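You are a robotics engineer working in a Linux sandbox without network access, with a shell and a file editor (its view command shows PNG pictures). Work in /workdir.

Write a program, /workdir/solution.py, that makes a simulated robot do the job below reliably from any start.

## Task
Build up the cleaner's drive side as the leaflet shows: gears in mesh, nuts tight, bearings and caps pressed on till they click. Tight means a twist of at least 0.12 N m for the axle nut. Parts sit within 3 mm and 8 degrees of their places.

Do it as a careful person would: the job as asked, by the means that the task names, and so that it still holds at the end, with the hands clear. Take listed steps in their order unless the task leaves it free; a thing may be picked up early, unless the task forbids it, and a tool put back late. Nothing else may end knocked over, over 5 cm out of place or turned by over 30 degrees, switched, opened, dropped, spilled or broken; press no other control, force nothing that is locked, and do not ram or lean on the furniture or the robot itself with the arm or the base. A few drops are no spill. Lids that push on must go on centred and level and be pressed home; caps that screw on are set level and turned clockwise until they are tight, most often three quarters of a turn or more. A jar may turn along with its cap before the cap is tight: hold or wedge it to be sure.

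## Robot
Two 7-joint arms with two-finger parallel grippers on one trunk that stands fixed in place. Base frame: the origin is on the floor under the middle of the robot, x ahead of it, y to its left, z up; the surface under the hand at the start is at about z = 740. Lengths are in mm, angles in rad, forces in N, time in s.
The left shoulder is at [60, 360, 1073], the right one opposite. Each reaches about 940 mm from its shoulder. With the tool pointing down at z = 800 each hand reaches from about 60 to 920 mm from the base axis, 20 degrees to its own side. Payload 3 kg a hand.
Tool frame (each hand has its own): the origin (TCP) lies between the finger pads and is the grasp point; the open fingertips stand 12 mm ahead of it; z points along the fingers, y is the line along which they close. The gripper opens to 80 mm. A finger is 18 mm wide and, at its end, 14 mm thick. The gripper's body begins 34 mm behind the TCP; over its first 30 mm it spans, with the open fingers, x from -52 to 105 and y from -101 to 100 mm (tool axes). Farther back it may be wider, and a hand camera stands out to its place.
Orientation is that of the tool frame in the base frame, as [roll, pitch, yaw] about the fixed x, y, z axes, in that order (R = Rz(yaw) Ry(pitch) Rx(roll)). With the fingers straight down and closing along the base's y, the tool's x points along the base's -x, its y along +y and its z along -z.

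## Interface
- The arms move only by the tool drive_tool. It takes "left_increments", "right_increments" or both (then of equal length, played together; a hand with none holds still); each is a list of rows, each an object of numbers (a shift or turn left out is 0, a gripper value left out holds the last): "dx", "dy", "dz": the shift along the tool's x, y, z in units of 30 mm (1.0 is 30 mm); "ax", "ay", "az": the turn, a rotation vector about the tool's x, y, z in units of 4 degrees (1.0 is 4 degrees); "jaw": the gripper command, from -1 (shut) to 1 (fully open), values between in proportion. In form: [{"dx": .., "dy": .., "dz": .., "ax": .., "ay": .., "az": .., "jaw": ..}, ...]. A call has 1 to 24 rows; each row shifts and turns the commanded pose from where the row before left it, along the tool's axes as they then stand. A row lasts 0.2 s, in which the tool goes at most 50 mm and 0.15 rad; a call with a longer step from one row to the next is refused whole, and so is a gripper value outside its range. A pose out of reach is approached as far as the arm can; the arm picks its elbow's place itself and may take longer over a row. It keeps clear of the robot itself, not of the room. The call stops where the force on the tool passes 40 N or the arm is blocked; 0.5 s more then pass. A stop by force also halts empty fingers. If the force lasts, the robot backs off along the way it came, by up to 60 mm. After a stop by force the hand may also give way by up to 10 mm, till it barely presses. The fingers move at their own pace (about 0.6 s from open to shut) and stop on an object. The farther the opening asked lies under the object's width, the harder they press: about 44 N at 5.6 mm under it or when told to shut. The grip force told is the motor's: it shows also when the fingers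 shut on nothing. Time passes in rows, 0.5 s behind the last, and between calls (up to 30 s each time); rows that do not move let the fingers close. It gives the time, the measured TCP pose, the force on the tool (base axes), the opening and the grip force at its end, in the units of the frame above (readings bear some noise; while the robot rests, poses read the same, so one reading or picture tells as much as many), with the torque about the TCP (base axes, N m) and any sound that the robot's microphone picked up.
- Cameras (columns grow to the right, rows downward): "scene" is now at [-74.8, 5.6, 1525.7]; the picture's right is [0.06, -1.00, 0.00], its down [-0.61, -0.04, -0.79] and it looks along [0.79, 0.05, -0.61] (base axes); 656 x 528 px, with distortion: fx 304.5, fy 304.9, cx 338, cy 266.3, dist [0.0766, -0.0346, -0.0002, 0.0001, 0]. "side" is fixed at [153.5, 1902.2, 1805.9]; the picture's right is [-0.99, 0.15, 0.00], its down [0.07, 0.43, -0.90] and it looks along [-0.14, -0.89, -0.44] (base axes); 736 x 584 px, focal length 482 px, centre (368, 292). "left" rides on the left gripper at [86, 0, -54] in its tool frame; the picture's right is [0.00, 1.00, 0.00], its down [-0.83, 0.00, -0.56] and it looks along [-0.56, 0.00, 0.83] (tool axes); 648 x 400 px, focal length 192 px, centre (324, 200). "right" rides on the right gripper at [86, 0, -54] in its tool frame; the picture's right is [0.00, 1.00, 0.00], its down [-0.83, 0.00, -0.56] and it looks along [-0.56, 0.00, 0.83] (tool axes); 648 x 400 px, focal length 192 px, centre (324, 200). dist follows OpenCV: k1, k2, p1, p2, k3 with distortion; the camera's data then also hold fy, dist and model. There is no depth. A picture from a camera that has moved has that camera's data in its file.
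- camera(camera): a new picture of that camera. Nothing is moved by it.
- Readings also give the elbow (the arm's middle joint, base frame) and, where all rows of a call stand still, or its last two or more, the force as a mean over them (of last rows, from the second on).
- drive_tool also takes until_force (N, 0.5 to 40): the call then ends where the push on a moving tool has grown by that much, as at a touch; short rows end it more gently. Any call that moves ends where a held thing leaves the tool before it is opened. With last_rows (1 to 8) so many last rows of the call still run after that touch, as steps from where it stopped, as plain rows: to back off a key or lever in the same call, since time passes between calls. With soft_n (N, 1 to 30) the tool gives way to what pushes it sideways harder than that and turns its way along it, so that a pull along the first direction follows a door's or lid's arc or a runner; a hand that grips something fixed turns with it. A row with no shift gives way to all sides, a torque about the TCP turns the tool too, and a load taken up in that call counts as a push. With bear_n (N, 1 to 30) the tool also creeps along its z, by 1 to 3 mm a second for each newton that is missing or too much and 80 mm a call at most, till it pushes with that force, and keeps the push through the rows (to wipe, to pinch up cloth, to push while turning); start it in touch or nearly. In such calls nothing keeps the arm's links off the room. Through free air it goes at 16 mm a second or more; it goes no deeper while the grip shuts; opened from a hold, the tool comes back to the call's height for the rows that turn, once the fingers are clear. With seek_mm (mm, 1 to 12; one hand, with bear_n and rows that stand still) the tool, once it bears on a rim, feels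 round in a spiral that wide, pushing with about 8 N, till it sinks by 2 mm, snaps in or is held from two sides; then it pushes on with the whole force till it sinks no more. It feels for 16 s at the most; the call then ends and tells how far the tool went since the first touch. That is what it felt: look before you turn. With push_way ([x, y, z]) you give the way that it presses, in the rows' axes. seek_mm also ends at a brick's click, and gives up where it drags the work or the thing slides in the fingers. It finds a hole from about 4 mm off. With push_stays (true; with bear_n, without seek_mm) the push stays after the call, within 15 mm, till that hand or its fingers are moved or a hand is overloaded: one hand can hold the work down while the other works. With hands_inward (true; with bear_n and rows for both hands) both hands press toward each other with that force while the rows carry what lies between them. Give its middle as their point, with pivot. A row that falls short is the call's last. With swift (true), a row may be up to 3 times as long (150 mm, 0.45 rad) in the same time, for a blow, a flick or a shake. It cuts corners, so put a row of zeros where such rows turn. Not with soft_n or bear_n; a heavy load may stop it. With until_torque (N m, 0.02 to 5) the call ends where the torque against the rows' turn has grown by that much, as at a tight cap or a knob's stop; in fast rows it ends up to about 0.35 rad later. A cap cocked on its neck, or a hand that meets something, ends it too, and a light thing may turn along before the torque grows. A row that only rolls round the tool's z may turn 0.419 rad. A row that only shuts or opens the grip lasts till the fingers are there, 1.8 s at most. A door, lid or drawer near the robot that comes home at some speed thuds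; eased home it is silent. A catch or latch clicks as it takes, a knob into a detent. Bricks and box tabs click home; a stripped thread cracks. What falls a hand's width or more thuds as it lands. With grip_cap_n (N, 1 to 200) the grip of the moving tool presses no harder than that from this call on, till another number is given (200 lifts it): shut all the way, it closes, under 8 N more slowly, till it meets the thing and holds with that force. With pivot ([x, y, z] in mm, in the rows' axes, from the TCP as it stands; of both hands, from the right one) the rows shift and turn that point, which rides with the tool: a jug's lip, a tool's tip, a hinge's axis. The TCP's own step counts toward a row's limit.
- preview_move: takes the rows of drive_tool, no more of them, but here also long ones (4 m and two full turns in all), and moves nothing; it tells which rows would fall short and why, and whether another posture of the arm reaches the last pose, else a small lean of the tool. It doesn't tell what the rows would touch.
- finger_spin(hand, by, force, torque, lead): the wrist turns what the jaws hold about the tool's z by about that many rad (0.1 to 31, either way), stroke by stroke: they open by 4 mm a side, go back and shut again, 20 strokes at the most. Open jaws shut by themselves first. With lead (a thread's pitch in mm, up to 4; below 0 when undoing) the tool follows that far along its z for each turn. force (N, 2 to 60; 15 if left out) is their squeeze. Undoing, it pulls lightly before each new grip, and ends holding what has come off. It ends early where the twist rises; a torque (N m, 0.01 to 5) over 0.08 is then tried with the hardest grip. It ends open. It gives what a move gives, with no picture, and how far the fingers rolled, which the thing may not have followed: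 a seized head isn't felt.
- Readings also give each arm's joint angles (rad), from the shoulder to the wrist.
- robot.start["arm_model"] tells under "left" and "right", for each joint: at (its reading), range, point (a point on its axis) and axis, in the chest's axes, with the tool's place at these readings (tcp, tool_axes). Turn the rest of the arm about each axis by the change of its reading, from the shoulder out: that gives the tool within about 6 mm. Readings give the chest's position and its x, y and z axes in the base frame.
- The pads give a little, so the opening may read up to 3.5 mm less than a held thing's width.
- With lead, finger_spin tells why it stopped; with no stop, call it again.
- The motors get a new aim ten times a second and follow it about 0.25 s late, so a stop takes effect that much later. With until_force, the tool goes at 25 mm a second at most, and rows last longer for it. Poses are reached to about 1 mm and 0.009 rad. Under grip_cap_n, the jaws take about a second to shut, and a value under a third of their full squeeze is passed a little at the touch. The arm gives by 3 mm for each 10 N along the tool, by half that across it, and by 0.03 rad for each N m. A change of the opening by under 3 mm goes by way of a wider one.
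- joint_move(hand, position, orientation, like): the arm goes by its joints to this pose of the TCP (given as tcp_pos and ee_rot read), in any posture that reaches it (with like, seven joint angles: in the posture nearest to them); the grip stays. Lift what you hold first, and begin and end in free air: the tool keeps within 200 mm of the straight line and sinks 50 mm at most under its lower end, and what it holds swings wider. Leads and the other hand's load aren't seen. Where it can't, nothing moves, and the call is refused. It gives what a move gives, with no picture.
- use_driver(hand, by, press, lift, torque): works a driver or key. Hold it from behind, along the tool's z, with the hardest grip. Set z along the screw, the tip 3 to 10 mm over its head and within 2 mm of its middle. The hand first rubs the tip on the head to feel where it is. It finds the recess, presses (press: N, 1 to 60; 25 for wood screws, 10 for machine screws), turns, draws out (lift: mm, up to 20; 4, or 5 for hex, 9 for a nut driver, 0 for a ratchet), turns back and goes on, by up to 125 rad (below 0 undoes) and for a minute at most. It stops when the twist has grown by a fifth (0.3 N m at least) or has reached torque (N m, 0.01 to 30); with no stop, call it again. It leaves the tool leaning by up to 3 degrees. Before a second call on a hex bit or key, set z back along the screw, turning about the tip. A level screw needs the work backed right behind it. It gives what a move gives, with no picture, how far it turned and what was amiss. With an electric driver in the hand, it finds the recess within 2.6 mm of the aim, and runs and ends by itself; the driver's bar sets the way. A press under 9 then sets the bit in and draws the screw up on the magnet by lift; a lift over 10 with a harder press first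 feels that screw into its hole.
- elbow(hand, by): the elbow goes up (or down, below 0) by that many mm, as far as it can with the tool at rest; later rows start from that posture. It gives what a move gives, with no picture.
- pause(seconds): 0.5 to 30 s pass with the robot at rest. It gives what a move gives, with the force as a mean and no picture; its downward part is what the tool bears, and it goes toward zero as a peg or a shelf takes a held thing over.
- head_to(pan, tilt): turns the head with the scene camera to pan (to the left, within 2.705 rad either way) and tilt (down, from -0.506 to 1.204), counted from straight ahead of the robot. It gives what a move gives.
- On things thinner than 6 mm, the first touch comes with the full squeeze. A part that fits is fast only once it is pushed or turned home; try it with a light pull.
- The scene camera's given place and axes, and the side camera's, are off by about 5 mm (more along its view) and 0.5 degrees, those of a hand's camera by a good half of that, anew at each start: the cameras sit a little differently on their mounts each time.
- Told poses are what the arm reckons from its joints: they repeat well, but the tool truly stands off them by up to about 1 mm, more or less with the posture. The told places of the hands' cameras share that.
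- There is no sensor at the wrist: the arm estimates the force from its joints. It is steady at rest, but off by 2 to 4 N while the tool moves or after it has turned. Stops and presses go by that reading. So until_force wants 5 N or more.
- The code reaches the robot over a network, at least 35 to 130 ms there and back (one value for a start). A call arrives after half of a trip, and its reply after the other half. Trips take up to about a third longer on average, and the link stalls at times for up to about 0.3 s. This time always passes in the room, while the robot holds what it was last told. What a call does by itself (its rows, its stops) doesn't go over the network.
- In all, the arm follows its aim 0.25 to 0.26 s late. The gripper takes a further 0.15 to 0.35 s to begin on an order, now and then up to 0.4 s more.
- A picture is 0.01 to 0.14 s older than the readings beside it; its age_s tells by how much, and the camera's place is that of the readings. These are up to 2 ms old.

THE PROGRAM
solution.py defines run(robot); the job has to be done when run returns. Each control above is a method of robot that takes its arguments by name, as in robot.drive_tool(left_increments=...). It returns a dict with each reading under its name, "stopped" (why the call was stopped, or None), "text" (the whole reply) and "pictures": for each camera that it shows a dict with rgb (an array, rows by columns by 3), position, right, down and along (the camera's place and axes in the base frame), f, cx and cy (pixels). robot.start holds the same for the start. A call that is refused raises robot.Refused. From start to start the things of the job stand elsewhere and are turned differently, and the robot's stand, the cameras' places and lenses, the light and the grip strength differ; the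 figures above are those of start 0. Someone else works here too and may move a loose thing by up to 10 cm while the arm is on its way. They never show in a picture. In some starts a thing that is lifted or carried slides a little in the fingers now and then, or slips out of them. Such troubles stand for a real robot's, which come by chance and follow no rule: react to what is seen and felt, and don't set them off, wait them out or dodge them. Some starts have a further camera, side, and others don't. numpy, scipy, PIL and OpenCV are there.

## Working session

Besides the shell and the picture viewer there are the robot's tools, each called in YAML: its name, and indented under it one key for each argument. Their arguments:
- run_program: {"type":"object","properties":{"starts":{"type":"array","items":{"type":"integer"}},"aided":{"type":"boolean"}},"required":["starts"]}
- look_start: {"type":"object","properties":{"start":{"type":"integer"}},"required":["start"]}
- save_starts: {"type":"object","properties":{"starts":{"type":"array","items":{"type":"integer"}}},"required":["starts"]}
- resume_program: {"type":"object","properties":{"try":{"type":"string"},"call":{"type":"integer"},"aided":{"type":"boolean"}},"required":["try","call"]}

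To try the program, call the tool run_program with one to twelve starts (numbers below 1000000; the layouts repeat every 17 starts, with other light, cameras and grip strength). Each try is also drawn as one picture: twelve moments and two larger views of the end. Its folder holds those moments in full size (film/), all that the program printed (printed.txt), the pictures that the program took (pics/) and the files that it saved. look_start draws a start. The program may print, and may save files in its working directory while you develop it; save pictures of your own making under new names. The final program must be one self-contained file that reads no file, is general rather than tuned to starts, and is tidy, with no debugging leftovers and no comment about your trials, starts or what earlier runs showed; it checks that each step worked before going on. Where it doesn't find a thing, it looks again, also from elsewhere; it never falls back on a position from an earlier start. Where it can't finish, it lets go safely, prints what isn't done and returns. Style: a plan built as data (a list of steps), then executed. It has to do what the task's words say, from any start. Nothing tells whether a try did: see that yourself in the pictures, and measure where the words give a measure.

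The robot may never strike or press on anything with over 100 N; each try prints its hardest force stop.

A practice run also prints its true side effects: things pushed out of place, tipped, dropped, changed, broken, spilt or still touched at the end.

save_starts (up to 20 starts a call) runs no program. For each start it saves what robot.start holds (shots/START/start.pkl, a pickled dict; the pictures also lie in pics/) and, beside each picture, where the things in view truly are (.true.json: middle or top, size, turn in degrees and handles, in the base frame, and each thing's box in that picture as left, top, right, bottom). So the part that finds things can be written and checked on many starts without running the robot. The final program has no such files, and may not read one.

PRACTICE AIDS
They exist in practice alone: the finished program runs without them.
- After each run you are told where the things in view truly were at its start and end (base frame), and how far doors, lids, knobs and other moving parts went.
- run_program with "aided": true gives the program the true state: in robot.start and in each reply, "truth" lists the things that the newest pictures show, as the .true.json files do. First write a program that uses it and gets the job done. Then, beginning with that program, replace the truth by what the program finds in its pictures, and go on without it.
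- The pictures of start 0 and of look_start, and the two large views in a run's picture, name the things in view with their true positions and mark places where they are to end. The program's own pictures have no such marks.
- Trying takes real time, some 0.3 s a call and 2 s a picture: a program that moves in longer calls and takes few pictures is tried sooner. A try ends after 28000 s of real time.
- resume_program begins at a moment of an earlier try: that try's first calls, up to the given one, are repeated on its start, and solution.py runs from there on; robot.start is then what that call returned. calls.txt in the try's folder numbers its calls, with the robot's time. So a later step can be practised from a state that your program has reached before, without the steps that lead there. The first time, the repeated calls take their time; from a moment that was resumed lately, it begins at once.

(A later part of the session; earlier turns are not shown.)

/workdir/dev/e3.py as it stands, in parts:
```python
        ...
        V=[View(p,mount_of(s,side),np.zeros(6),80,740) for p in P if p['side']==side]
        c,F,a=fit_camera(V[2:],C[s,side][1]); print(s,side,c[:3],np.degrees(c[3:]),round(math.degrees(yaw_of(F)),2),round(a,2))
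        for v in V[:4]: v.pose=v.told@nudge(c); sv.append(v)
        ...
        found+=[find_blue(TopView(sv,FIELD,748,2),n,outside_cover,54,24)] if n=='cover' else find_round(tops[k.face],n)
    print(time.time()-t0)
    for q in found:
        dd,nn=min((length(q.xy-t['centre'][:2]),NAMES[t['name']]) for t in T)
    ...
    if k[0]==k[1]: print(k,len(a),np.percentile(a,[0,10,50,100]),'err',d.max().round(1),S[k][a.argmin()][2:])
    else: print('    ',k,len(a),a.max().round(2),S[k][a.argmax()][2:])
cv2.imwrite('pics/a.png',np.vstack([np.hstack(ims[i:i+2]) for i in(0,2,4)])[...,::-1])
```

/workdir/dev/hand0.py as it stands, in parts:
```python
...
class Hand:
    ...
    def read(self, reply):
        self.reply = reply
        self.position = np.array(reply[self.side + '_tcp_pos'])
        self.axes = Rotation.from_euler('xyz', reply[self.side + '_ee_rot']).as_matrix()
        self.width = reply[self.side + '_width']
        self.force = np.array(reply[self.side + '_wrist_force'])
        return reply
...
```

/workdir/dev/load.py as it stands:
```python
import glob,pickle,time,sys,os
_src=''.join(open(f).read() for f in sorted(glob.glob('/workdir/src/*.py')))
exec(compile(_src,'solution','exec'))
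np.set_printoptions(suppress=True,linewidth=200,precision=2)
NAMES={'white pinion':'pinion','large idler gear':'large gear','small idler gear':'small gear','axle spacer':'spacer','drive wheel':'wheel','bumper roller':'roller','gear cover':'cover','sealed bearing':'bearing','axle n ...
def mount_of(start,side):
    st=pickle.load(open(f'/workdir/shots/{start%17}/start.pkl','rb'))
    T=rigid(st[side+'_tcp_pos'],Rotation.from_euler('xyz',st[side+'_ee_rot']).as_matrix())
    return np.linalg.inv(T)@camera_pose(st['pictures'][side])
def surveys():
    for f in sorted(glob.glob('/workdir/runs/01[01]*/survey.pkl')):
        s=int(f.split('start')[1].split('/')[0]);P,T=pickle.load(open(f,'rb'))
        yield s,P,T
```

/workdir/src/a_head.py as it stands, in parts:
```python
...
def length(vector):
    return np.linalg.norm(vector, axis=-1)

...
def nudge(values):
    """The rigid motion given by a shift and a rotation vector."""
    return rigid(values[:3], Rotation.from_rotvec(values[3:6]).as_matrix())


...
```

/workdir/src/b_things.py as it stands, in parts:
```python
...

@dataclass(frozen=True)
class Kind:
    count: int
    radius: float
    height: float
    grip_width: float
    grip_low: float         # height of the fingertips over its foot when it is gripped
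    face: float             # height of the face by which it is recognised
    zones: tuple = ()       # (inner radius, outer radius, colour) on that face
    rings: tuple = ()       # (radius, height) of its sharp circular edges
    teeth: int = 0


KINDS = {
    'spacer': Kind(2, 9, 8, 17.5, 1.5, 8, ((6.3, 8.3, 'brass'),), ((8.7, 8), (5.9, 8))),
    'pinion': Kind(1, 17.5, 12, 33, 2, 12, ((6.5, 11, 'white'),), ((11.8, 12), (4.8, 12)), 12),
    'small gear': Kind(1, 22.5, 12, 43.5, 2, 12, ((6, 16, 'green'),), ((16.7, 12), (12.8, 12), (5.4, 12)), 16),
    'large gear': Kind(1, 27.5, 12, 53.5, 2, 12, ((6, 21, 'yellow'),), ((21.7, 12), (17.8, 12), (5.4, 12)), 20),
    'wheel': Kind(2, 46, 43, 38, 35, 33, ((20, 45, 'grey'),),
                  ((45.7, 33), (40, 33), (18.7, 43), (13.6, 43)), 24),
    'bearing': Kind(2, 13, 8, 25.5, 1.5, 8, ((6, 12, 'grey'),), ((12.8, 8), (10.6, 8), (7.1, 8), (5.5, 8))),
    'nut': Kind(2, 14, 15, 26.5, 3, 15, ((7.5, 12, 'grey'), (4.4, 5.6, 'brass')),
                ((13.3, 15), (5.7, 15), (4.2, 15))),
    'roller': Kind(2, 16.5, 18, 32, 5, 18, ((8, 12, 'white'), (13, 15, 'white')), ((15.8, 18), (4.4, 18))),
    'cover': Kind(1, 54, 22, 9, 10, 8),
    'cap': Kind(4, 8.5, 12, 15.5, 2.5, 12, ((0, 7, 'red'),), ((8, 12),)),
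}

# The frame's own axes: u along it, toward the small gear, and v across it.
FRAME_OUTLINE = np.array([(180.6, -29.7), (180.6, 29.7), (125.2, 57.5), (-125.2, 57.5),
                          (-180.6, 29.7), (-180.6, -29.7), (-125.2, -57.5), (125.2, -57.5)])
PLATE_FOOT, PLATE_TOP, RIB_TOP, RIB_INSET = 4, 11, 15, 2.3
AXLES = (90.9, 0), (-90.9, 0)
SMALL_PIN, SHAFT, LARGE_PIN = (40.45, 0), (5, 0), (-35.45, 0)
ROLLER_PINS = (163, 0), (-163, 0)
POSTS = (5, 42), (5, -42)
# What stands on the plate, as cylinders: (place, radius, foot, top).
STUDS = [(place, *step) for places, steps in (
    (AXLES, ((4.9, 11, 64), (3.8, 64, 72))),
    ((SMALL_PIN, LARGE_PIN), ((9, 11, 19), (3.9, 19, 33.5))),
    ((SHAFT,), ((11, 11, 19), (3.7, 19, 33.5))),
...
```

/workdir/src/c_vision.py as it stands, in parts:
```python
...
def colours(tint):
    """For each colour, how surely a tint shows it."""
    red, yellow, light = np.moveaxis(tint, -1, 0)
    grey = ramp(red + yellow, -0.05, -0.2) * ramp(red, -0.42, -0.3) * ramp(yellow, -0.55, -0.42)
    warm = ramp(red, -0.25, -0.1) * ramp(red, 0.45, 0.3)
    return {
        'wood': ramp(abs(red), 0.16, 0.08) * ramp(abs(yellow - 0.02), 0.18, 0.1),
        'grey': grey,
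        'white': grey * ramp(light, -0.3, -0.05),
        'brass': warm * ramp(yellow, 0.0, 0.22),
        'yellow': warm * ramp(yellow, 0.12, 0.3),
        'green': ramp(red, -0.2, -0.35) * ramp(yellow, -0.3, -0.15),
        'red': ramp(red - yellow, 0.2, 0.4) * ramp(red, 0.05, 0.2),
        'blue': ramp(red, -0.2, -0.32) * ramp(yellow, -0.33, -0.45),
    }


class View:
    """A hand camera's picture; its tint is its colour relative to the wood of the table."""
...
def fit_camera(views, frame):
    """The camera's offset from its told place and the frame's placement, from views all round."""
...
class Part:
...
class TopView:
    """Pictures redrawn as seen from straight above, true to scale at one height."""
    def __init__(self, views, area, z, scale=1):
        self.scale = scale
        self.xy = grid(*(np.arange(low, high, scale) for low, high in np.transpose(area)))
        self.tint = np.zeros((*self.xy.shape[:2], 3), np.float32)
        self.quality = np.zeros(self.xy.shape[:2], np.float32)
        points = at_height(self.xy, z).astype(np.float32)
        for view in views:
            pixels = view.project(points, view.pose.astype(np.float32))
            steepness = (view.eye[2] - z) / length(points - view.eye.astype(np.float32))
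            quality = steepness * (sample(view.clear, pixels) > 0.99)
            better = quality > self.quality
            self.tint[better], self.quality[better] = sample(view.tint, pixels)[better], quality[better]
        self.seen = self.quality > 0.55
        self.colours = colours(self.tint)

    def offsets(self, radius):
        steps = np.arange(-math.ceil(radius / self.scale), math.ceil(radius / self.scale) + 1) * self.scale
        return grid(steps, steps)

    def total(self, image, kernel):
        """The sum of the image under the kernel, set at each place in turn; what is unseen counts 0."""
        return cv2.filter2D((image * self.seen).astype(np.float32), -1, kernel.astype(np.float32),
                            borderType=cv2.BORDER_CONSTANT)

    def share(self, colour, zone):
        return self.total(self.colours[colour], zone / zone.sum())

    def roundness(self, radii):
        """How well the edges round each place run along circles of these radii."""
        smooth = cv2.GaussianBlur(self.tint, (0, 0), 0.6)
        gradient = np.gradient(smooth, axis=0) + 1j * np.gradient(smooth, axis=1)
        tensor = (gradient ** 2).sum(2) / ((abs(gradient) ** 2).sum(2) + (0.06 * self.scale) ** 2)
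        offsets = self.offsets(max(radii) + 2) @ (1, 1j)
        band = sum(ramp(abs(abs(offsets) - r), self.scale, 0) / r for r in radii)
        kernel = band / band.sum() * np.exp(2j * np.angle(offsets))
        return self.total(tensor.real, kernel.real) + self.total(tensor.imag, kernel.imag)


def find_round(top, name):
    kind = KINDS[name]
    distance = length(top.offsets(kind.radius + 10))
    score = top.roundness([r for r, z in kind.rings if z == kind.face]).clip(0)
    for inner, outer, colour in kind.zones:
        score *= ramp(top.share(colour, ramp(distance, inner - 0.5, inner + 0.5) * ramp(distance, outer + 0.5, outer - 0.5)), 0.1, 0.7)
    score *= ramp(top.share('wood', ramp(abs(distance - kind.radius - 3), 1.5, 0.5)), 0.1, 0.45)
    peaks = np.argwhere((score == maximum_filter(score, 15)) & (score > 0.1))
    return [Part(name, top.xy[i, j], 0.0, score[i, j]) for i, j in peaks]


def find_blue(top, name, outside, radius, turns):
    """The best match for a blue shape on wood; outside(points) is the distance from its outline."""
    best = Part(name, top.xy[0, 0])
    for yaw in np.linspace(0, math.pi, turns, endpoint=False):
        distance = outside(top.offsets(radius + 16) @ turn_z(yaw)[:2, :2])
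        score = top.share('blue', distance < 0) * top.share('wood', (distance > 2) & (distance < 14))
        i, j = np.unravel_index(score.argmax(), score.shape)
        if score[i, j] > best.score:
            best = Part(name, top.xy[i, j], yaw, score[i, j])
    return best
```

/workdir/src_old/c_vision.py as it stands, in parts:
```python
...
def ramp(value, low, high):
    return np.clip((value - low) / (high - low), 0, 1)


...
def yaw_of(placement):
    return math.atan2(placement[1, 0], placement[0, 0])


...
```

View /workdir/pics/a.png

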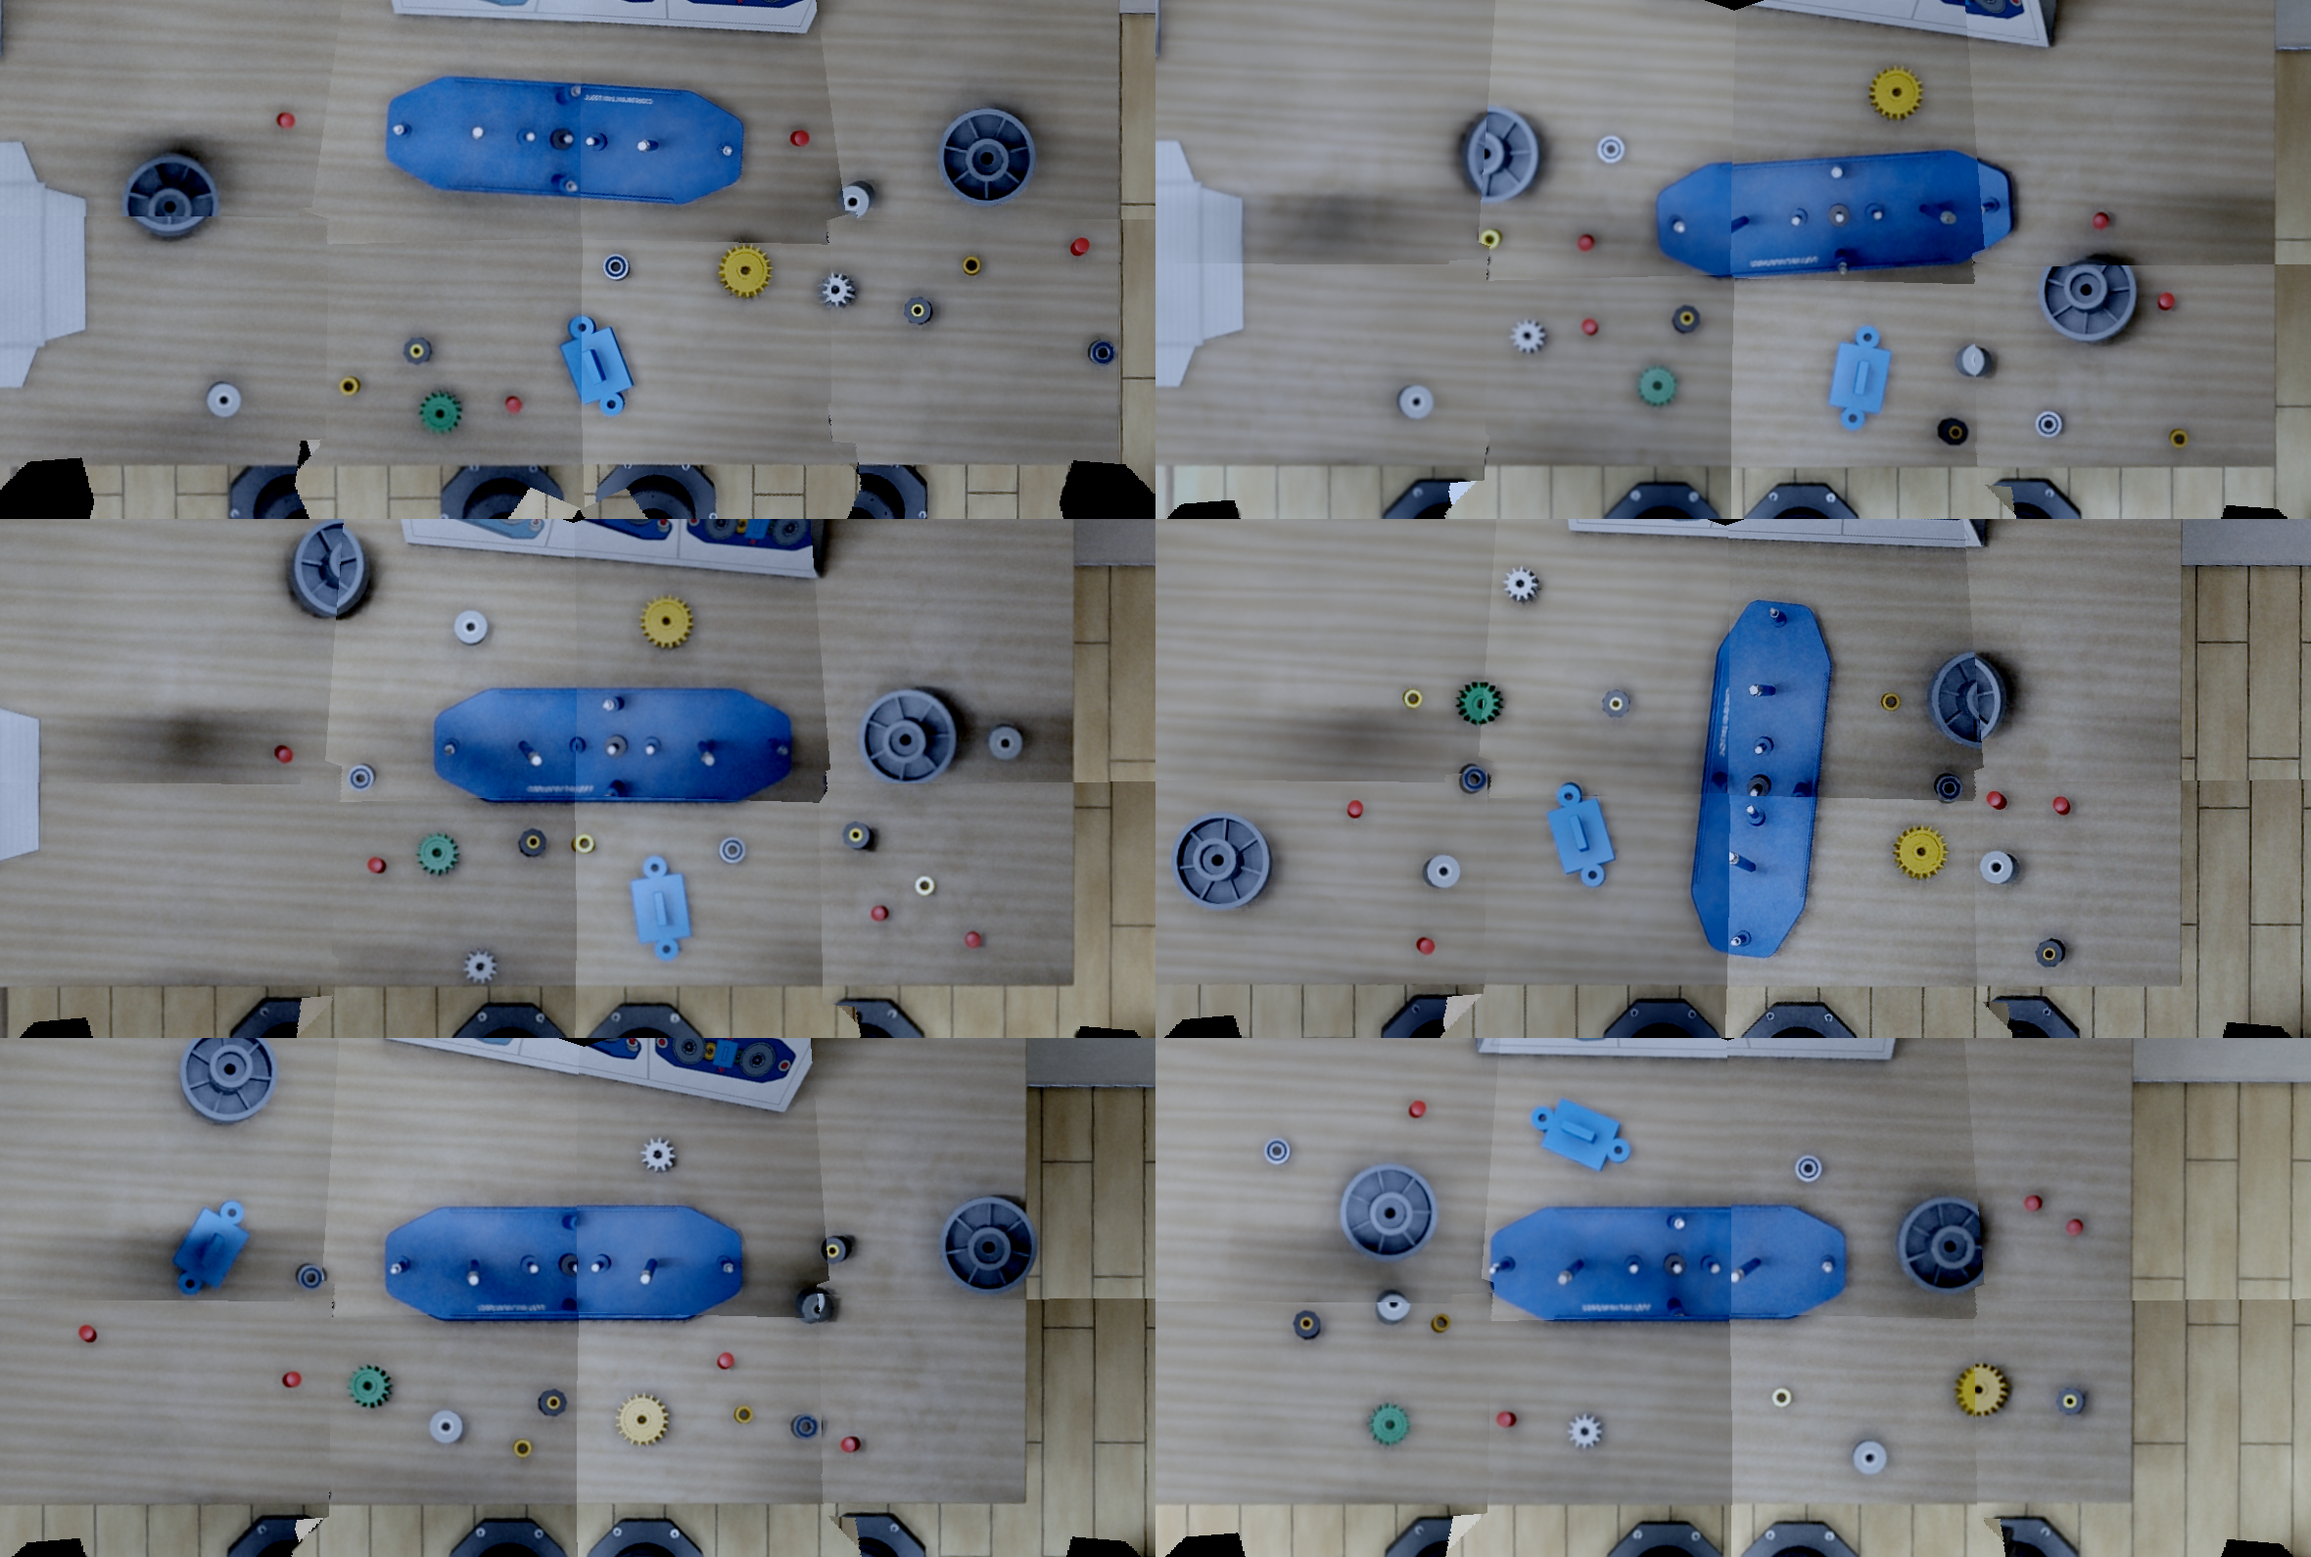

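```bash
cd /workdir; python - <<'E'
s=open('src/b_things.py').read()
a=s.index('@dataclass(frozen=True)');b=s.index("# The frame's own axes")
s=s[:a]+'''@dataclass(frozen=True)
class Kind:
    count: int
    radius: float
    height: float
    grip_width: float
    grip_low: float         # height of the fingertips over its foot when it is gripped
    face: float             # height of the face by which it is recognised
    teeth: int = 0
    zones: tuple = ()       # (inner radius, outer radius, look) on that face, seen from above
    rings: tuple = ()       # (radius, height) of its sharp circular edges


KINDS = {
    'spacer': Kind(2, 9, 8, 17.5, 1.5, 8,
                   zones=((5, 6.3, 'round'), (8.2, 9.5, 'round'), (6.3, 8.3, 'brass'), (11, 15, 'wood')),
                   rings=((8.7, 8), (5.9, 8))),
    'pinion': Kind(1, 17.5, 12, 33, 2, 12, 12,
                   zones=((3.5, 5.5, 'round'), (6.5, 11, 'white'), (13, 16, 'toothed'), (20, 24, 'wood')),
                   rings=((11.8, 12), (4.8, 12))),
    'small gear': Kind(1, 22.5, 12, 43.5, 2, 12, 16,
                       zones=((3.5, 5.5, 'round'), (6, 16, 'green'), (18, 21, 'toothed'), (25, 29, 'wood')),
                       rings=((16.7, 12), (12.8, 12), (5.4, 12))),
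    'large gear': Kind(1, 27.5, 12, 53.5, 2, 12, 20,
                       zones=((3.5, 5.5, 'round'), (6, 21, 'brass'), (23, 26, 'toothed'), (30, 34, 'wood')),
                       rings=((21.7, 12), (17.8, 12), (5.4, 12))),
    'wheel': Kind(2, 46, 43, 38, 35, 33, 24,
                  zones=((20, 45, 'grey'), (39.5, 40.5, 'round'), (45, 46.5, 'round'), (49, 56, 'wood')),
                  rings=((45.7, 33), (40, 33), (18.7, 43), (13.6, 43))),
    'bearing': Kind(2, 13, 8, 25.5, 1.5, 8,
                    zones=((6, 12, 'grey'), (7.5, 10.5, 'round'), (12.2, 13.5, 'round'), (15, 19, 'wood')),
                    rings=((12.8, 8), (10.6, 8), (7.1, 8), (5.5, 8))),
    'nut': Kind(2, 14, 15, 26.5, 3, 15,
                zones=((3.8, 6.2, 'round'), (7.5, 12, 'grey'), (8.5, 10.5, 'plain'), (12.8, 14, 'round'),
                       (16, 20, 'wood')),
                rings=((13.3, 15), (5.7, 15), (4.2, 15))),
    'roller': Kind(2, 16.5, 18, 32, 5, 18,
                   zones=((3.8, 5.2, 'round'), (8, 15, 'white'), (9, 13, 'plain'), (15.2, 16.5, 'round'),
                          (19, 24, 'wood')),
                   rings=((15.8, 18), (4.4, 18))),
    'cover': Kind(1, 54, 22, 9, 10, 8),
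    'cap': Kind(4, 8.5, 12, 15.5, 2.5, 12, zones=((0, 7, 'red'), (7.4, 8.6, 'round'), (11, 16, 'wood')),
                rings=((8, 12),)),
}

'''+s[b:]
open('src/b_things.py','w').write(s)
s=open('src/c_vision.py').read()
s=s.replace('''    warm = ramp(red, -0.25, -0.1) * ramp(red, 0.45, 0.3)
''','')
s=s.replace('''        'brass': warm * ramp(yellow, 0.0, 0.22),
        'yellow': warm * ramp(yellow, 0.12, 0.3),
''','''        'brass': ramp(red, -0.3, -0.18) * ramp(red, 0.45, 0.3) * ramp(yellow + 0.5 * light.clip(0), 0.02, 0.2),
''')
a=s.index('    def share(');b=s.index('def find_blue')
s=s[:a]+'''    def share(self, colour, zone):
        return self.total(self.colours[colour], zone / zone.sum())

    def looks(self, inner, outer, look):
        """How much the ring round each place has a colour or is round, toothed or plain."""
        offsets = self.offsets(outer + 1) @ (1, 1j)
        zone = ramp(abs(offsets), inner - 0.5, inner + 0.5) * ramp(abs(offsets), outer + 0.5, outer - 0.5)
        if look in self.colours:
            return self.share(look, zone)
        if look == 'plain':
            return self.total(1 - abs(self.grain) ** 2, zone / zone.sum())
        kernel = zone / zone.sum() * np.exp(2j * np.angle(offsets))
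        along = self.total(self.grain.real, kernel.real) + self.total(self.grain.imag, kernel.imag)
        return along if look == 'round' else -along


def find_round(top, name):
    score = np.prod([ramp(top.looks(*zone), 0, 0.85) for zone in KINDS[name].zones], 0) ** 0.5
    peaks = np.argwhere((score == maximum_filter(score, 15)) & (score > 0.15))
    return [Part(name, top.xy[i, j], 0.0, score[i, j]) for i, j in peaks]


'''+s[b:]
s=s.replace('''        self.colours = colours(self.tint)
''','''        self.colours = colours(self.tint)
        smooth = cv2.GaussianBlur(self.tint, (0, 0), 0.6)
        gradient = np.gradient(smooth, axis=0) + 1j * np.gradient(smooth, axis=1)
        self.grain = (gradient ** 2).sum(2) / ((abs(gradient) ** 2).sum(2) + (0.06 * scale) ** 2)
''')
open('src/c_vision.py','w').write(s)
s=open('dev/e3.py').read()
s=s.replace("; print(s,side,c[:3],np.degrees(c[3:]),round(math.degrees(yaw_of(F)),2),round(a,2))","").replace("    print(time.time()-t0)\n","").replace("else: print","elif a.max()>0.25: print")
open('dev/e3.py','w').write(s)
E
python dev/e3.py
```

```text
('bearing', 'bearing') 19 [0.78 0.81 0.91 1.  ] err 2.8 (13, array([ 604., -233.]))
     ('bearing', 'near cover') 16 0.35 (1, array([646., -79.]))
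     ('bearing', 'near nut') 1 0.59 (0, array([ 558., -227.]))
     ('bearing', 'near roller') 7 0.4 (5, array([ 797., -283.]))
     ('bearing', 'near spacer') 2 0.32 (1, array([ 623., -356.]))
     ('bearing', 'near wheel') 25 0.26 (0, array([ 716., -395.]))
     ('bearing', 'nut') 15 0.66 (1, array([ 677., -285.]))
     ('bearing', 'pinion') 2 0.25 (0, array([656., 212.]))
     ('bearing', 'roller') 11 0.4 (0, array([ 630., -245.]))
('cap', 'cap') 9 [0.94 0.95 0.98 1.  ] err 3.6 (16, array([ 831., -308.]))
     ('cap', 'none') 25 1.0 (11, array([701., 386.]))
('cover', 'cover') 8 [0.89 0.89 0.9  0.96] err 3.2 (0, array([ 614., -130.]))
('large gear', 'large gear') 3 [0.33 0.35 0.44 0.53] err 1.4 (8, array([654., 163.]))
     ('nut', 'bearing') 10 0.61 (0, array([846., 125.]))
     ('nut', 'near bearing') 6 0.58 (8, array([642., 230.]))
     ('nut', 'near cover') 15 0.36 (1, array([642., -80.]))
     ('nut', 'none') 14 0.27 (0, array([499., 323.]))
('nut', 'nut') 16 [0.68 0.72 0.86 0.96] err 2.2 (8, array([628., 377.]))
     ('nut', 'pinion') 4 0.32 (0, array([655., 209.]))
     ('nut', 'roller') 16 0.6 (5, array([ 796., -286.]))
('pinion', 'pinion') 8 [0.37 0.48 0.6  0.7 ] err 2.2 (0, array([656., 208.]))
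     ('roller', 'bearing') 8 0.39 (0, array([847., 123.]))
     ('roller', 'near bearing') 3 0.38 (8, array([641., 229.]))
     ('roller', 'nut') 4 0.36 (8, array([628., 375.]))
('roller', 'roller') 19 [0.74 0.94 1.   1.  ] err 2.2 (13, array([ 726., -241.]))
('small gear', 'small gear') 2 [0.23 0.25 0.36 0.5 ] err 1.0 (13, array([644., 212.]))
     ('spacer', 'near nut') 10 0.44 (0, array([ 558., -226.]))
     ('spacer', 'none') 324 0.33 (11, array([ 514., -255.]))
     ('spacer', 'nut') 6 0.37 (1, array([671.,  43.]))
('spacer', 'spacer') 18 [0.67 0.88 0.94 1.  ] err 2.2 (3, array([824., 367.]))
('wheel', 'wheel') 16 [0.82 0.83 0.86 0.94] err 2.8 (16, array([ 790., -209.]))[ WARN:0@47.914] global loadsave.cpp:1063 imwrite_ Unsupported depth image for selected encoder is fallbacked to CV_8U.
```

```bash
cd /workdir; cat > dev/e4.py <<'E'
exec(open('/workdir/dev/load.py').read())
from collections import defaultdict
C=pickle.load(open('dev/cal.pkl','rb'));S=defaultdict(list);ims=[];SV={}
for s,P,T in surveys():
    sv=[]
    for side in('left','right'):
        V=[View(p,mount_of(s,side),np.zeros(6),80,740) for p in P if p['side']==side]
        c,F,a=fit_camera(V[2:],C[s,side][1]);C[s,side]=c,F
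        for v in V[:4]: v.pose=v.told@nudge(c); sv.append(v)
    row=[]
    for t in sorted(T,key=lambda t:t['name']):
        n=NAMES[t['name']]
        if n not in('pinion','small gear','large gear'):continue
        c=np.array(t['centre'][:2]);top=TopView(sv,[c-40,c+41],752)
        hole=top.looks(3.5,5.5,'round')[36:45,36:45];i,j=np.array(np.unravel_index(hole.argmax(),hole.shape))+36
        S[n].append([top.looks(r-.5,r+.5,'round')[i,j] for r in range(2,30)])
        row.append(np.clip(128+top.tint[...,2]*120,0,255))
    ims.append(np.vstack(row))
pickle.dump(C,open('dev/cal2.pkl','wb'))
for n in S: print(n);print(np.arange(2,30)*1.);print(np.array(S[n]).round(1))
cv2.imwrite('pics/a.png',cv2.resize(np.hstack(ims).astype('u1'),None,fx=3,fy=3))
E
python dev/e4.py
```

```text
large gear
[ 2.  3.  4.  5.  6.  7.  8.  9. 10. 11. 12. 13. 14. 15. 16. 17. 18. 19. 20. 21. 22. 23. 24. 25. 26. 27. 28. 29.]
[[ 0.7  0.7  0.8  0.9  0.7  0.5  0.3  0.2  0.2  0.   0.   0.   0.   0.   0.2  0.3  0.2  0.5  0.5  0.5  0.2 -0.1  0.1  0.2  0.2  0.3  0.3  0.3]
 [ 0.4  0.6  0.8  0.9  0.8  0.5  0.5  0.1  0.1  0.1  0.   0.   0.   0.1  0.2  0.2  0.2  0.4  0.4  0.5  0.3  0.   0.   0.2  0.3  0.3  0.3  0.3]
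 [ 0.5  0.8  0.9  0.9  0.7  0.3  0.2  0.1  0.1  0.1  0.  -0.  -0.   0.   0.2  0.2  0.1  0.3  0.4  0.4  0.3  0.  -0.1  0.1  0.2  0.3  0.3  0.3]
 [ 0.8  0.8  0.9  0.9  0.7  0.5  0.4  0.1  0.3  0.1  0.  -0.   0.   0.1  0.3  0.3  0.1  0.5  0.5  0.5  0.3 -0.1  0.   0.2  0.2  0.2  0.3  0.3]
 [ 0.8  0.9  0.9  0.9  0.8  0.3  0.1  0.1  0.1  0.1  0.   0.   0.   0.   0.2  0.1  0.1  0.2  0.2  0.6  0.4 -0.  -0.3 -0.2 -0.   0.1  0.2  0.2]
 [ 0.7  0.9  1.   0.9  0.7  0.3  0.2  0.1  0.2  0.1  0.  -0.  -0.  -0.  -0.   0.   0.   0.2  0.3  0.4  0.2 -0.1 -0.3 -0.2  0.   0.2  0.3  0.4]
 [ 0.1  0.5  0.8  0.9  0.7  0.4  0.3  0.1  0.1  0.1  0.   0.   0.   0.1  0.2  0.1  0.2  0.4  0.4  0.5  0.3  0.   0.1  0.3  0.4  0.4  0.3  0.3]
 [ 0.3  0.8  0.9  0.9  0.8  0.3  0.1  0.   0.1  0.1  0.  -0.  -0.   0.   0.1  0.1  0.1  0.2  0.3  0.5  0.4  0.  -0.2 -0.1  0.1  0.2  0.2  0.2]]
small gear
[ 2.  3.  4.  5.  6.  7.  8.  9. 10. 11. 12. 13. 14. 15. 16. 17. 18. 19. 20. 21. 22. 23. 24. 25. 26. 27. 28. 29.]
[[ 0.5  0.8  0.9  0.9  0.7  0.2  0.2  0.1  0.1  0.2  0.1  0.1  0.3  0.4  0.4  0.3  0.1  0.1  0.2  0.3  0.3  0.3  0.2  0.2  0.1  0.1  0.1  0.1]
 [ 0.7  0.8  0.9  0.9  0.7  0.3  0.   0.   0.   0.   0.   0.   0.1  0.2  0.5  0.5  0.4  0.3  0.4  0.4  0.3  0.3  0.2  0.1  0.1  0.1  0.1  0. ]
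 [ 0.3  0.7  0.9  0.9  0.8  0.3  0.1  0.   0.1  0.3  0.1  0.1  0.2  0.3  0.5  0.4  0.1 -0.1  0.   0.2  0.3  0.3  0.2  0.2  0.1  0.1  0.1  0.1]
 [ 0.   0.6  0.8  0.8  0.7  0.4  0.4  0.2  0.5  0.3  0.  -0.   0.1  0.3  0.5  0.3 -0.1 -0.3 -0.2  0.1  0.3  0.3  0.2  0.2  0.2  0.2  0.2  0.2]
 [ 0.1  0.7  0.9  0.9  0.7  0.3  0.2  0.1  0.2  0.3  0.2  0.1  0.3  0.4  0.5  0.3 -0.  -0.2 -0.   0.2  0.2  0.2  0.2  0.2  0.1  0.1  0.1  0.1]
 [ 0.6  0.7  0.8  0.9  0.7  0.3  0.1  0.   0.1  0.1  0.1  0.   0.2  0.3  0.5  0.5  0.3  0.3  0.4  0.4  0.4  0.3  0.2  0.1  0.1  0.1  0.1  0.1]
 [ 0.8  0.8  0.9  0.9  0.7  0.4  0.2  0.1  0.2  0.1  0.1  0.1  0.2  0.3  0.5  0.4  0.2  0.1  0.2  0.3  0.3  0.3  0.2  0.1  0.1  0.1  0.1  0.1]
 [ 0.8  0.9  0.9  0.9  0.6  0.3  0.1  0.1  0.2  0.3  0.2  0.1  0.3  0.4  0.5  0.4  0.2  0.1  0.1  0.3  0.3  0.3  0.2  0.2  0.1  0.1  0.1  0.1]]
pinion
[ 2.  3.  4.  5.  6.  7.  8.  9. 10. 11. 12. 13. 14. 15. 16. 17. 18. 19. 20. 21. 22. 23. 24. 25. 26. 27. 28. 29.]
[[-0.3  0.6  0.9  0.9  0.7  0.3  0.   0.1  0.3  0.4  0.3 -0.2 -0.5 -0.4 -0.2 -0.   0.1  0.   0.1  0.1  0.1  0.1  0.2  0.2  0.1  0.1  0.1  0.1]
 [ 0.9  0.9  0.9  0.9  0.7  0.3  0.1  0.1  0.3  0.5  0.5  0.2 -0.1 -0.2 -0.2 -0.   0.1  0.1  0.1  0.1  0.1  0.1  0.   0.   0.   0.   0.   0. ]
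 [ 0.6  0.9  0.9  0.9  0.7  0.3  0.   0.   0.2  0.6  0.5  0.2 -0.3 -0.4 -0.1  0.1  0.1  0.1  0.1  0.1  0.   0.   0.   0.   0.  -0.  -0.  -0. ]
 [ 0.6  0.9  0.9  0.9  0.7  0.2  0.   0.   0.2  0.5  0.4 -0.1 -0.4 -0.4 -0.2  0.   0.1  0.1  0.1  0.1  0.1  0.1  0.1  0.1  0.1  0.1  0.1  0. ]
 [ 0.2  0.8  0.9  0.9  0.7  0.3  0.   0.   0.3  0.5  0.3 -0.1 -0.5 -0.5 -0.3 -0.   0.2  0.2  0.2  0.2  0.1  0.1  0.1  0.   0.   0.   0.   0. ]
 [ 0.7  0.9  0.9  0.9  0.7  0.3  0.   0.1  0.3  0.5  0.4  0.1 -0.3 -0.4 -0.2 -0.   0.1  0.1  0.1  0.1  0.1  0.1  0.   0.   0.   0.   0.   0. ]
 [ 0.5  0.9  0.9  0.9  0.7  0.3  0.   0.   0.2  0.5  0.4  0.  -0.3 -0.4 -0.2 -0.   0.1  0.1  0.1  0.1  0.1  0.1  0.1  0.1  0.1  0.   0.1  0.1]
 [ 0.6  0.9  0.9  0.9  0.8  0.3  0.1  0.1  0.3  0.5  0.3 -0.  -0.3 -0.4 -0.2  0.   0.1  0.2  0.1  0.1  0.1  0.1  0.   0.   0.   0.   0.  -0. ]]
```

View /workdir/pics/a.png

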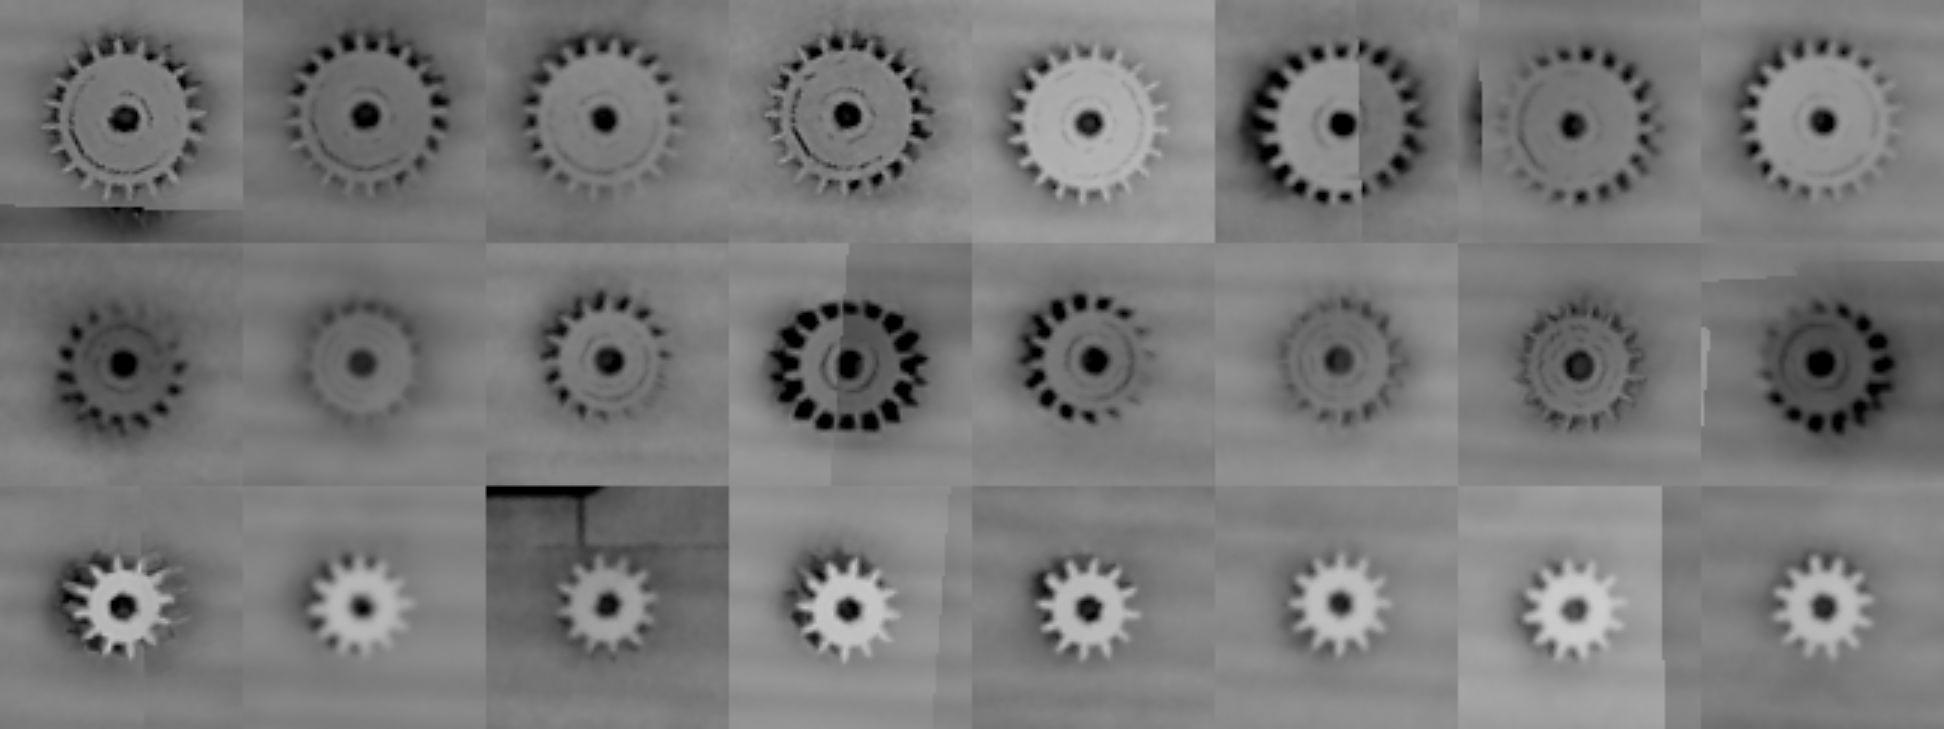

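```bash
cd /workdir; python - <<'E'
s=open('src/b_things.py').read()
s=s.replace("(6.5, 11, 'white'), (13, 16, 'toothed')","(6.5, 11, 'white'), (13, 16, 12)")
s=s.replace("(6, 16, 'green'), (18, 21, 'toothed'),","(6, 10, 'green'), (12, 16, 'green'),")
s=s.replace("(6, 21, 'brass'), (23, 26, 'toothed'),","(6, 14, 'brass'), (16, 21, 'brass'),")
s=s.replace("(inner radius, outer radius, look) on that face, seen from above","(inner radius, outer radius, look or number of teeth) on that face")
open('src/b_things.py','w').write(s)
s=open('src/c_vision.py').read()
a=s.index('    def looks(');b=s.index('def find_blue')
s=s[:a]+'''    def looks(self, inner, outer, look):
        """How much the ring round each place has a colour, is plain or round, or has so many teeth."""
        offsets = self.offsets(outer + 1) @ (1, 1j)
        zone = ramp(abs(offsets), inner - 0.5, inner + 0.5) * ramp(abs(offsets), outer + 0.5, outer - 0.5)
        if look in self.colours:
            return self.share(look, zone)
        if look == 'plain':
            return self.total(1 - abs(self.grain) ** 2, zone / zone.sum())
        wave = zone / zone.sum() * np.exp(1j * (2 if look == 'round' else look) * np.angle(offsets))
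        if look == 'round':
            return self.total(self.grain.real, wave.real) + self.total(self.grain.imag, wave.imag)
        return np.tanh(length(np.dstack([self.total(self.tint[..., i], part) for i in range(3)
                                         for part in (wave.real, wave.imag)])) / 0.06)


def find_round(top, name):
    score = np.prod([top.looks(*zone).clip(0) for zone in KINDS[name].zones], 0) ** 0.5
    peaks = np.argwhere((score == maximum_filter(score, 15)) & (score > 0.15))
    return [Part(name, top.xy[i, j], 0.0, score[i, j]) for i, j in peaks]


'''+s[b:]
open('src/c_vision.py','w').write(s)
E
python dev/e3.py 2>&1 | grep -v WARN
```

```text
('bearing', 'bearing') 16 [0.66 0.68 0.74 0.88] err 2.8 (13, array([ 602., -234.]))
     ('bearing', 'near cover') 16 0.25 (1, array([646., -79.]))
     ('bearing', 'near nut') 1 0.47 (0, array([ 558., -227.]))
     ('bearing', 'near roller') 7 0.31 (5, array([ 797., -283.]))
     ('bearing', 'nut') 15 0.52 (1, array([670.,  45.]))
     ('bearing', 'roller') 11 0.31 (0, array([ 630., -245.]))
('cap', 'cap') 8 [0.85 0.86 0.88 0.93] err 3.6 (5, array([ 748., -514.]))
     ('cap', 'none') 24 0.94 (11, array([702., 386.]))
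('cover', 'cover') 8 [0.89 0.89 0.9  0.96] err 3.2 (0, array([ 614., -130.]))
('large gear', 'large gear') 8 [0.91 0.91 0.96 0.97] err 2.2 (5, array([ 722., -171.]))
     ('large gear', 'near large gear') 54 0.34 (16, array([ 626., -243.]))
     ('large gear', 'near spacer') 3 0.26 (1, array([667., -10.]))
     ('large gear', 'none') 1049 0.49 (16, array([ 508., -259.]))
     ('large gear', 'spacer') 1 0.3 (16, array([632., -51.]))
     ('nut', 'bearing') 11 0.48 (0, array([846., 125.]))
     ('nut', 'near bearing') 5 0.45 (8, array([642., 230.]))
('nut', 'nut') 16 [0.56 0.57 0.65 0.77] err 2.2 (8, array([628., 376.]))
     ('nut', 'roller') 16 0.44 (5, array([ 796., -286.]))
     ('pinion', 'bearing') 8 0.29 (0, array([847., 124.]))
('pinion', 'pinion') 8 [0.93 0.94 0.95 0.96] err 2.2 (0, array([656., 208.]))
     ('pinion', 'roller') 14 0.4 (5, array([ 795., -284.]))
     ('roller', 'bearing') 8 0.29 (0, array([847., 123.]))
     ('roller', 'near bearing') 2 0.27 (8, array([641., 229.]))
     ('roller', 'nut') 2 0.26 (8, array([628., 375.]))
('roller', 'roller') 16 [0.51 0.72 0.88 0.91] err 2.2 (13, array([ 726., -241.]))
     ('small gear', 'near small gear') 14 0.28 (11, array([797., 245.]))
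('small gear', 'small gear') 8 [0.91 0.92 0.95 0.96] err 1.4 (11, array([811., 259.]))
     ('spacer', 'near nut') 9 0.32 (0, array([ 558., -226.]))
     ('spacer', 'none') 119 0.25 (11, array([ 514., -255.]))
     ('spacer', 'nut') 5 0.27 (1, array([669.,  45.]))
('spacer', 'spacer') 16 [0.54 0.74 0.81 0.92] err 2.2 (3, array([824., 367.]))
('wheel', 'wheel') 16 [0.68 0.7  0.72 0.79] err 2.8 (16, array([ 791., -209.]))
```

```bash
cd /workdir; python - <<'E'
import pickle
st=pickle.load(open('shots/0/start.pkl','rb'))
print([k for k in st]); print(st['text'][:600]); print(st['arm_model']['right'])
print({k:v for k,v in st['pictures']['right'].items() if k!='rgb'})
E
cat > dev/m2.py <<'E'
import pickle,cv2,numpy as np
P=pickle.load(open('runs/005_start0/close.pkl','rb'));Q=pickle.load(open('runs/008_start0/close.pkl','rb'))
a=[cv2.resize(P[k]['rgb'][:200,200:450],None,fx=2,fy=2,interpolation=cv2.INTER_CUBIC) for k in('wheel_top','nut_top','bearing_top','cover_top')]
b=[cv2.resize(Q[k]['rgb'][170:370,200:450],None,fx=2,fy=2,interpolation=cv2.INTER_CUBIC) for k in('wheel1','nut1','cap1','cover1')]
cv2.imwrite('pics/a.png',np.vstack([np.hstack(a),np.hstack(b)])[...,::-1])
E
python dev/m2.py
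```

```text
['stopped', 'text', 'clock', 'left_tcp_pos', 'left_ee_rot', 'left_wrist_force', 'left_ft_torque', 'left_width', 'left_grasp_force', 'left_joint angles', 'left_elbow', 'right_tcp_pos', 'right_ee_rot', 'right_wrist_force', 'right_ft_torque', 'right_width', 'right_grasp_force', 'right_joint angles', 'right_elbow', 'chest position', 'chest axes', 'head pan, tilt', 'pictures', 'arm_model']
clock: 0.0
left_tcp_pos: [491.0, 180.0, 1065.5]
left_ee_rot: [3.141, 0.002, 3.141]
left_wrist_force: [0.0, 0.0, 0.0]
left_ft_torque: [0.0, 0.0, 0.0]
left_width: 80.0
left_grasp_force: 0.1
left_joint angles: [0.258, -0.236, 0.131, 2.346, 0.035, 1.03, 0.368]
left_elbow: [63.2, 348.1, 1399.1]
right_tcp_pos: [584.1, -261.5, 1055.3]
right_ee_rot: [3.141, 0.0, -3.142]
right_wrist_force: [0.0, 0.0, 0.0]
right_ft_torque: [0.0, 0.0, 0.0]
right_width: 80.0
right_grasp_force: 0.0
right_joint angles: [0.103, -0.026, 0.084, 2.143, 0.002, 1.025, 0.183]
right_elbow: [132.9, -346.0, 1391.1]
chest position: [0
{'at': [0.10263, -0.02688, 0.0829, 2.14326, 0.00262, 1.02468, 0.18361], 'range': [[-2.86234, 2.86234], [-1.72788, 1.72788], [-2.86234, 2.86234], [0.10472, 3.03687], [-2.86234, 2.86234], [-0.57596, 3.12414], [-3.64774, 2.07694]], 'point': [[60.0, -360.0, 0.0], [60.0, -360.0, 0.0], [51.6, -360.9, 315.9], [132.6, -345.7, 318.1], [497.4, -277.5, 189.3], [497.4, -277.5, 189.3], [583.9, -261.4, 82.3]], 'axis': [[0.0, 0.0, 1.0], [-0.1024, 0.9947, 0.0], [-0.0267, -0.0027, 0.9996], [-0.1844, 0.9829, -0.0022], [0.8403, 0.1565, -0.519], [-0.1831, 0.9831, -0.0001], [0.0003, 0.0, -1.0]], 'slides': [False, False, False, False, False, False, False], 'tcp': [583.9, -261.4, -17.7], 'tool_axes': [[-1.0, -0.0006, -0.0003], [-0.0006, 1.0, 0.0], [0.0003, 0.0, -1.0]]}
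{'position': array([ 496.2, -261.3, 1107.9]), 'right': array([-0.0021,  1.    , -0.0012]), 'down': array([0.8263, 0.0024, 0.5631]), 'along': array([ 5.631e-01,  1.000e-04, -8.263e-01]), 'f': 192.1, 'cx': 324.0, 'cy': 200.0, 'age_s': 0.049}
```

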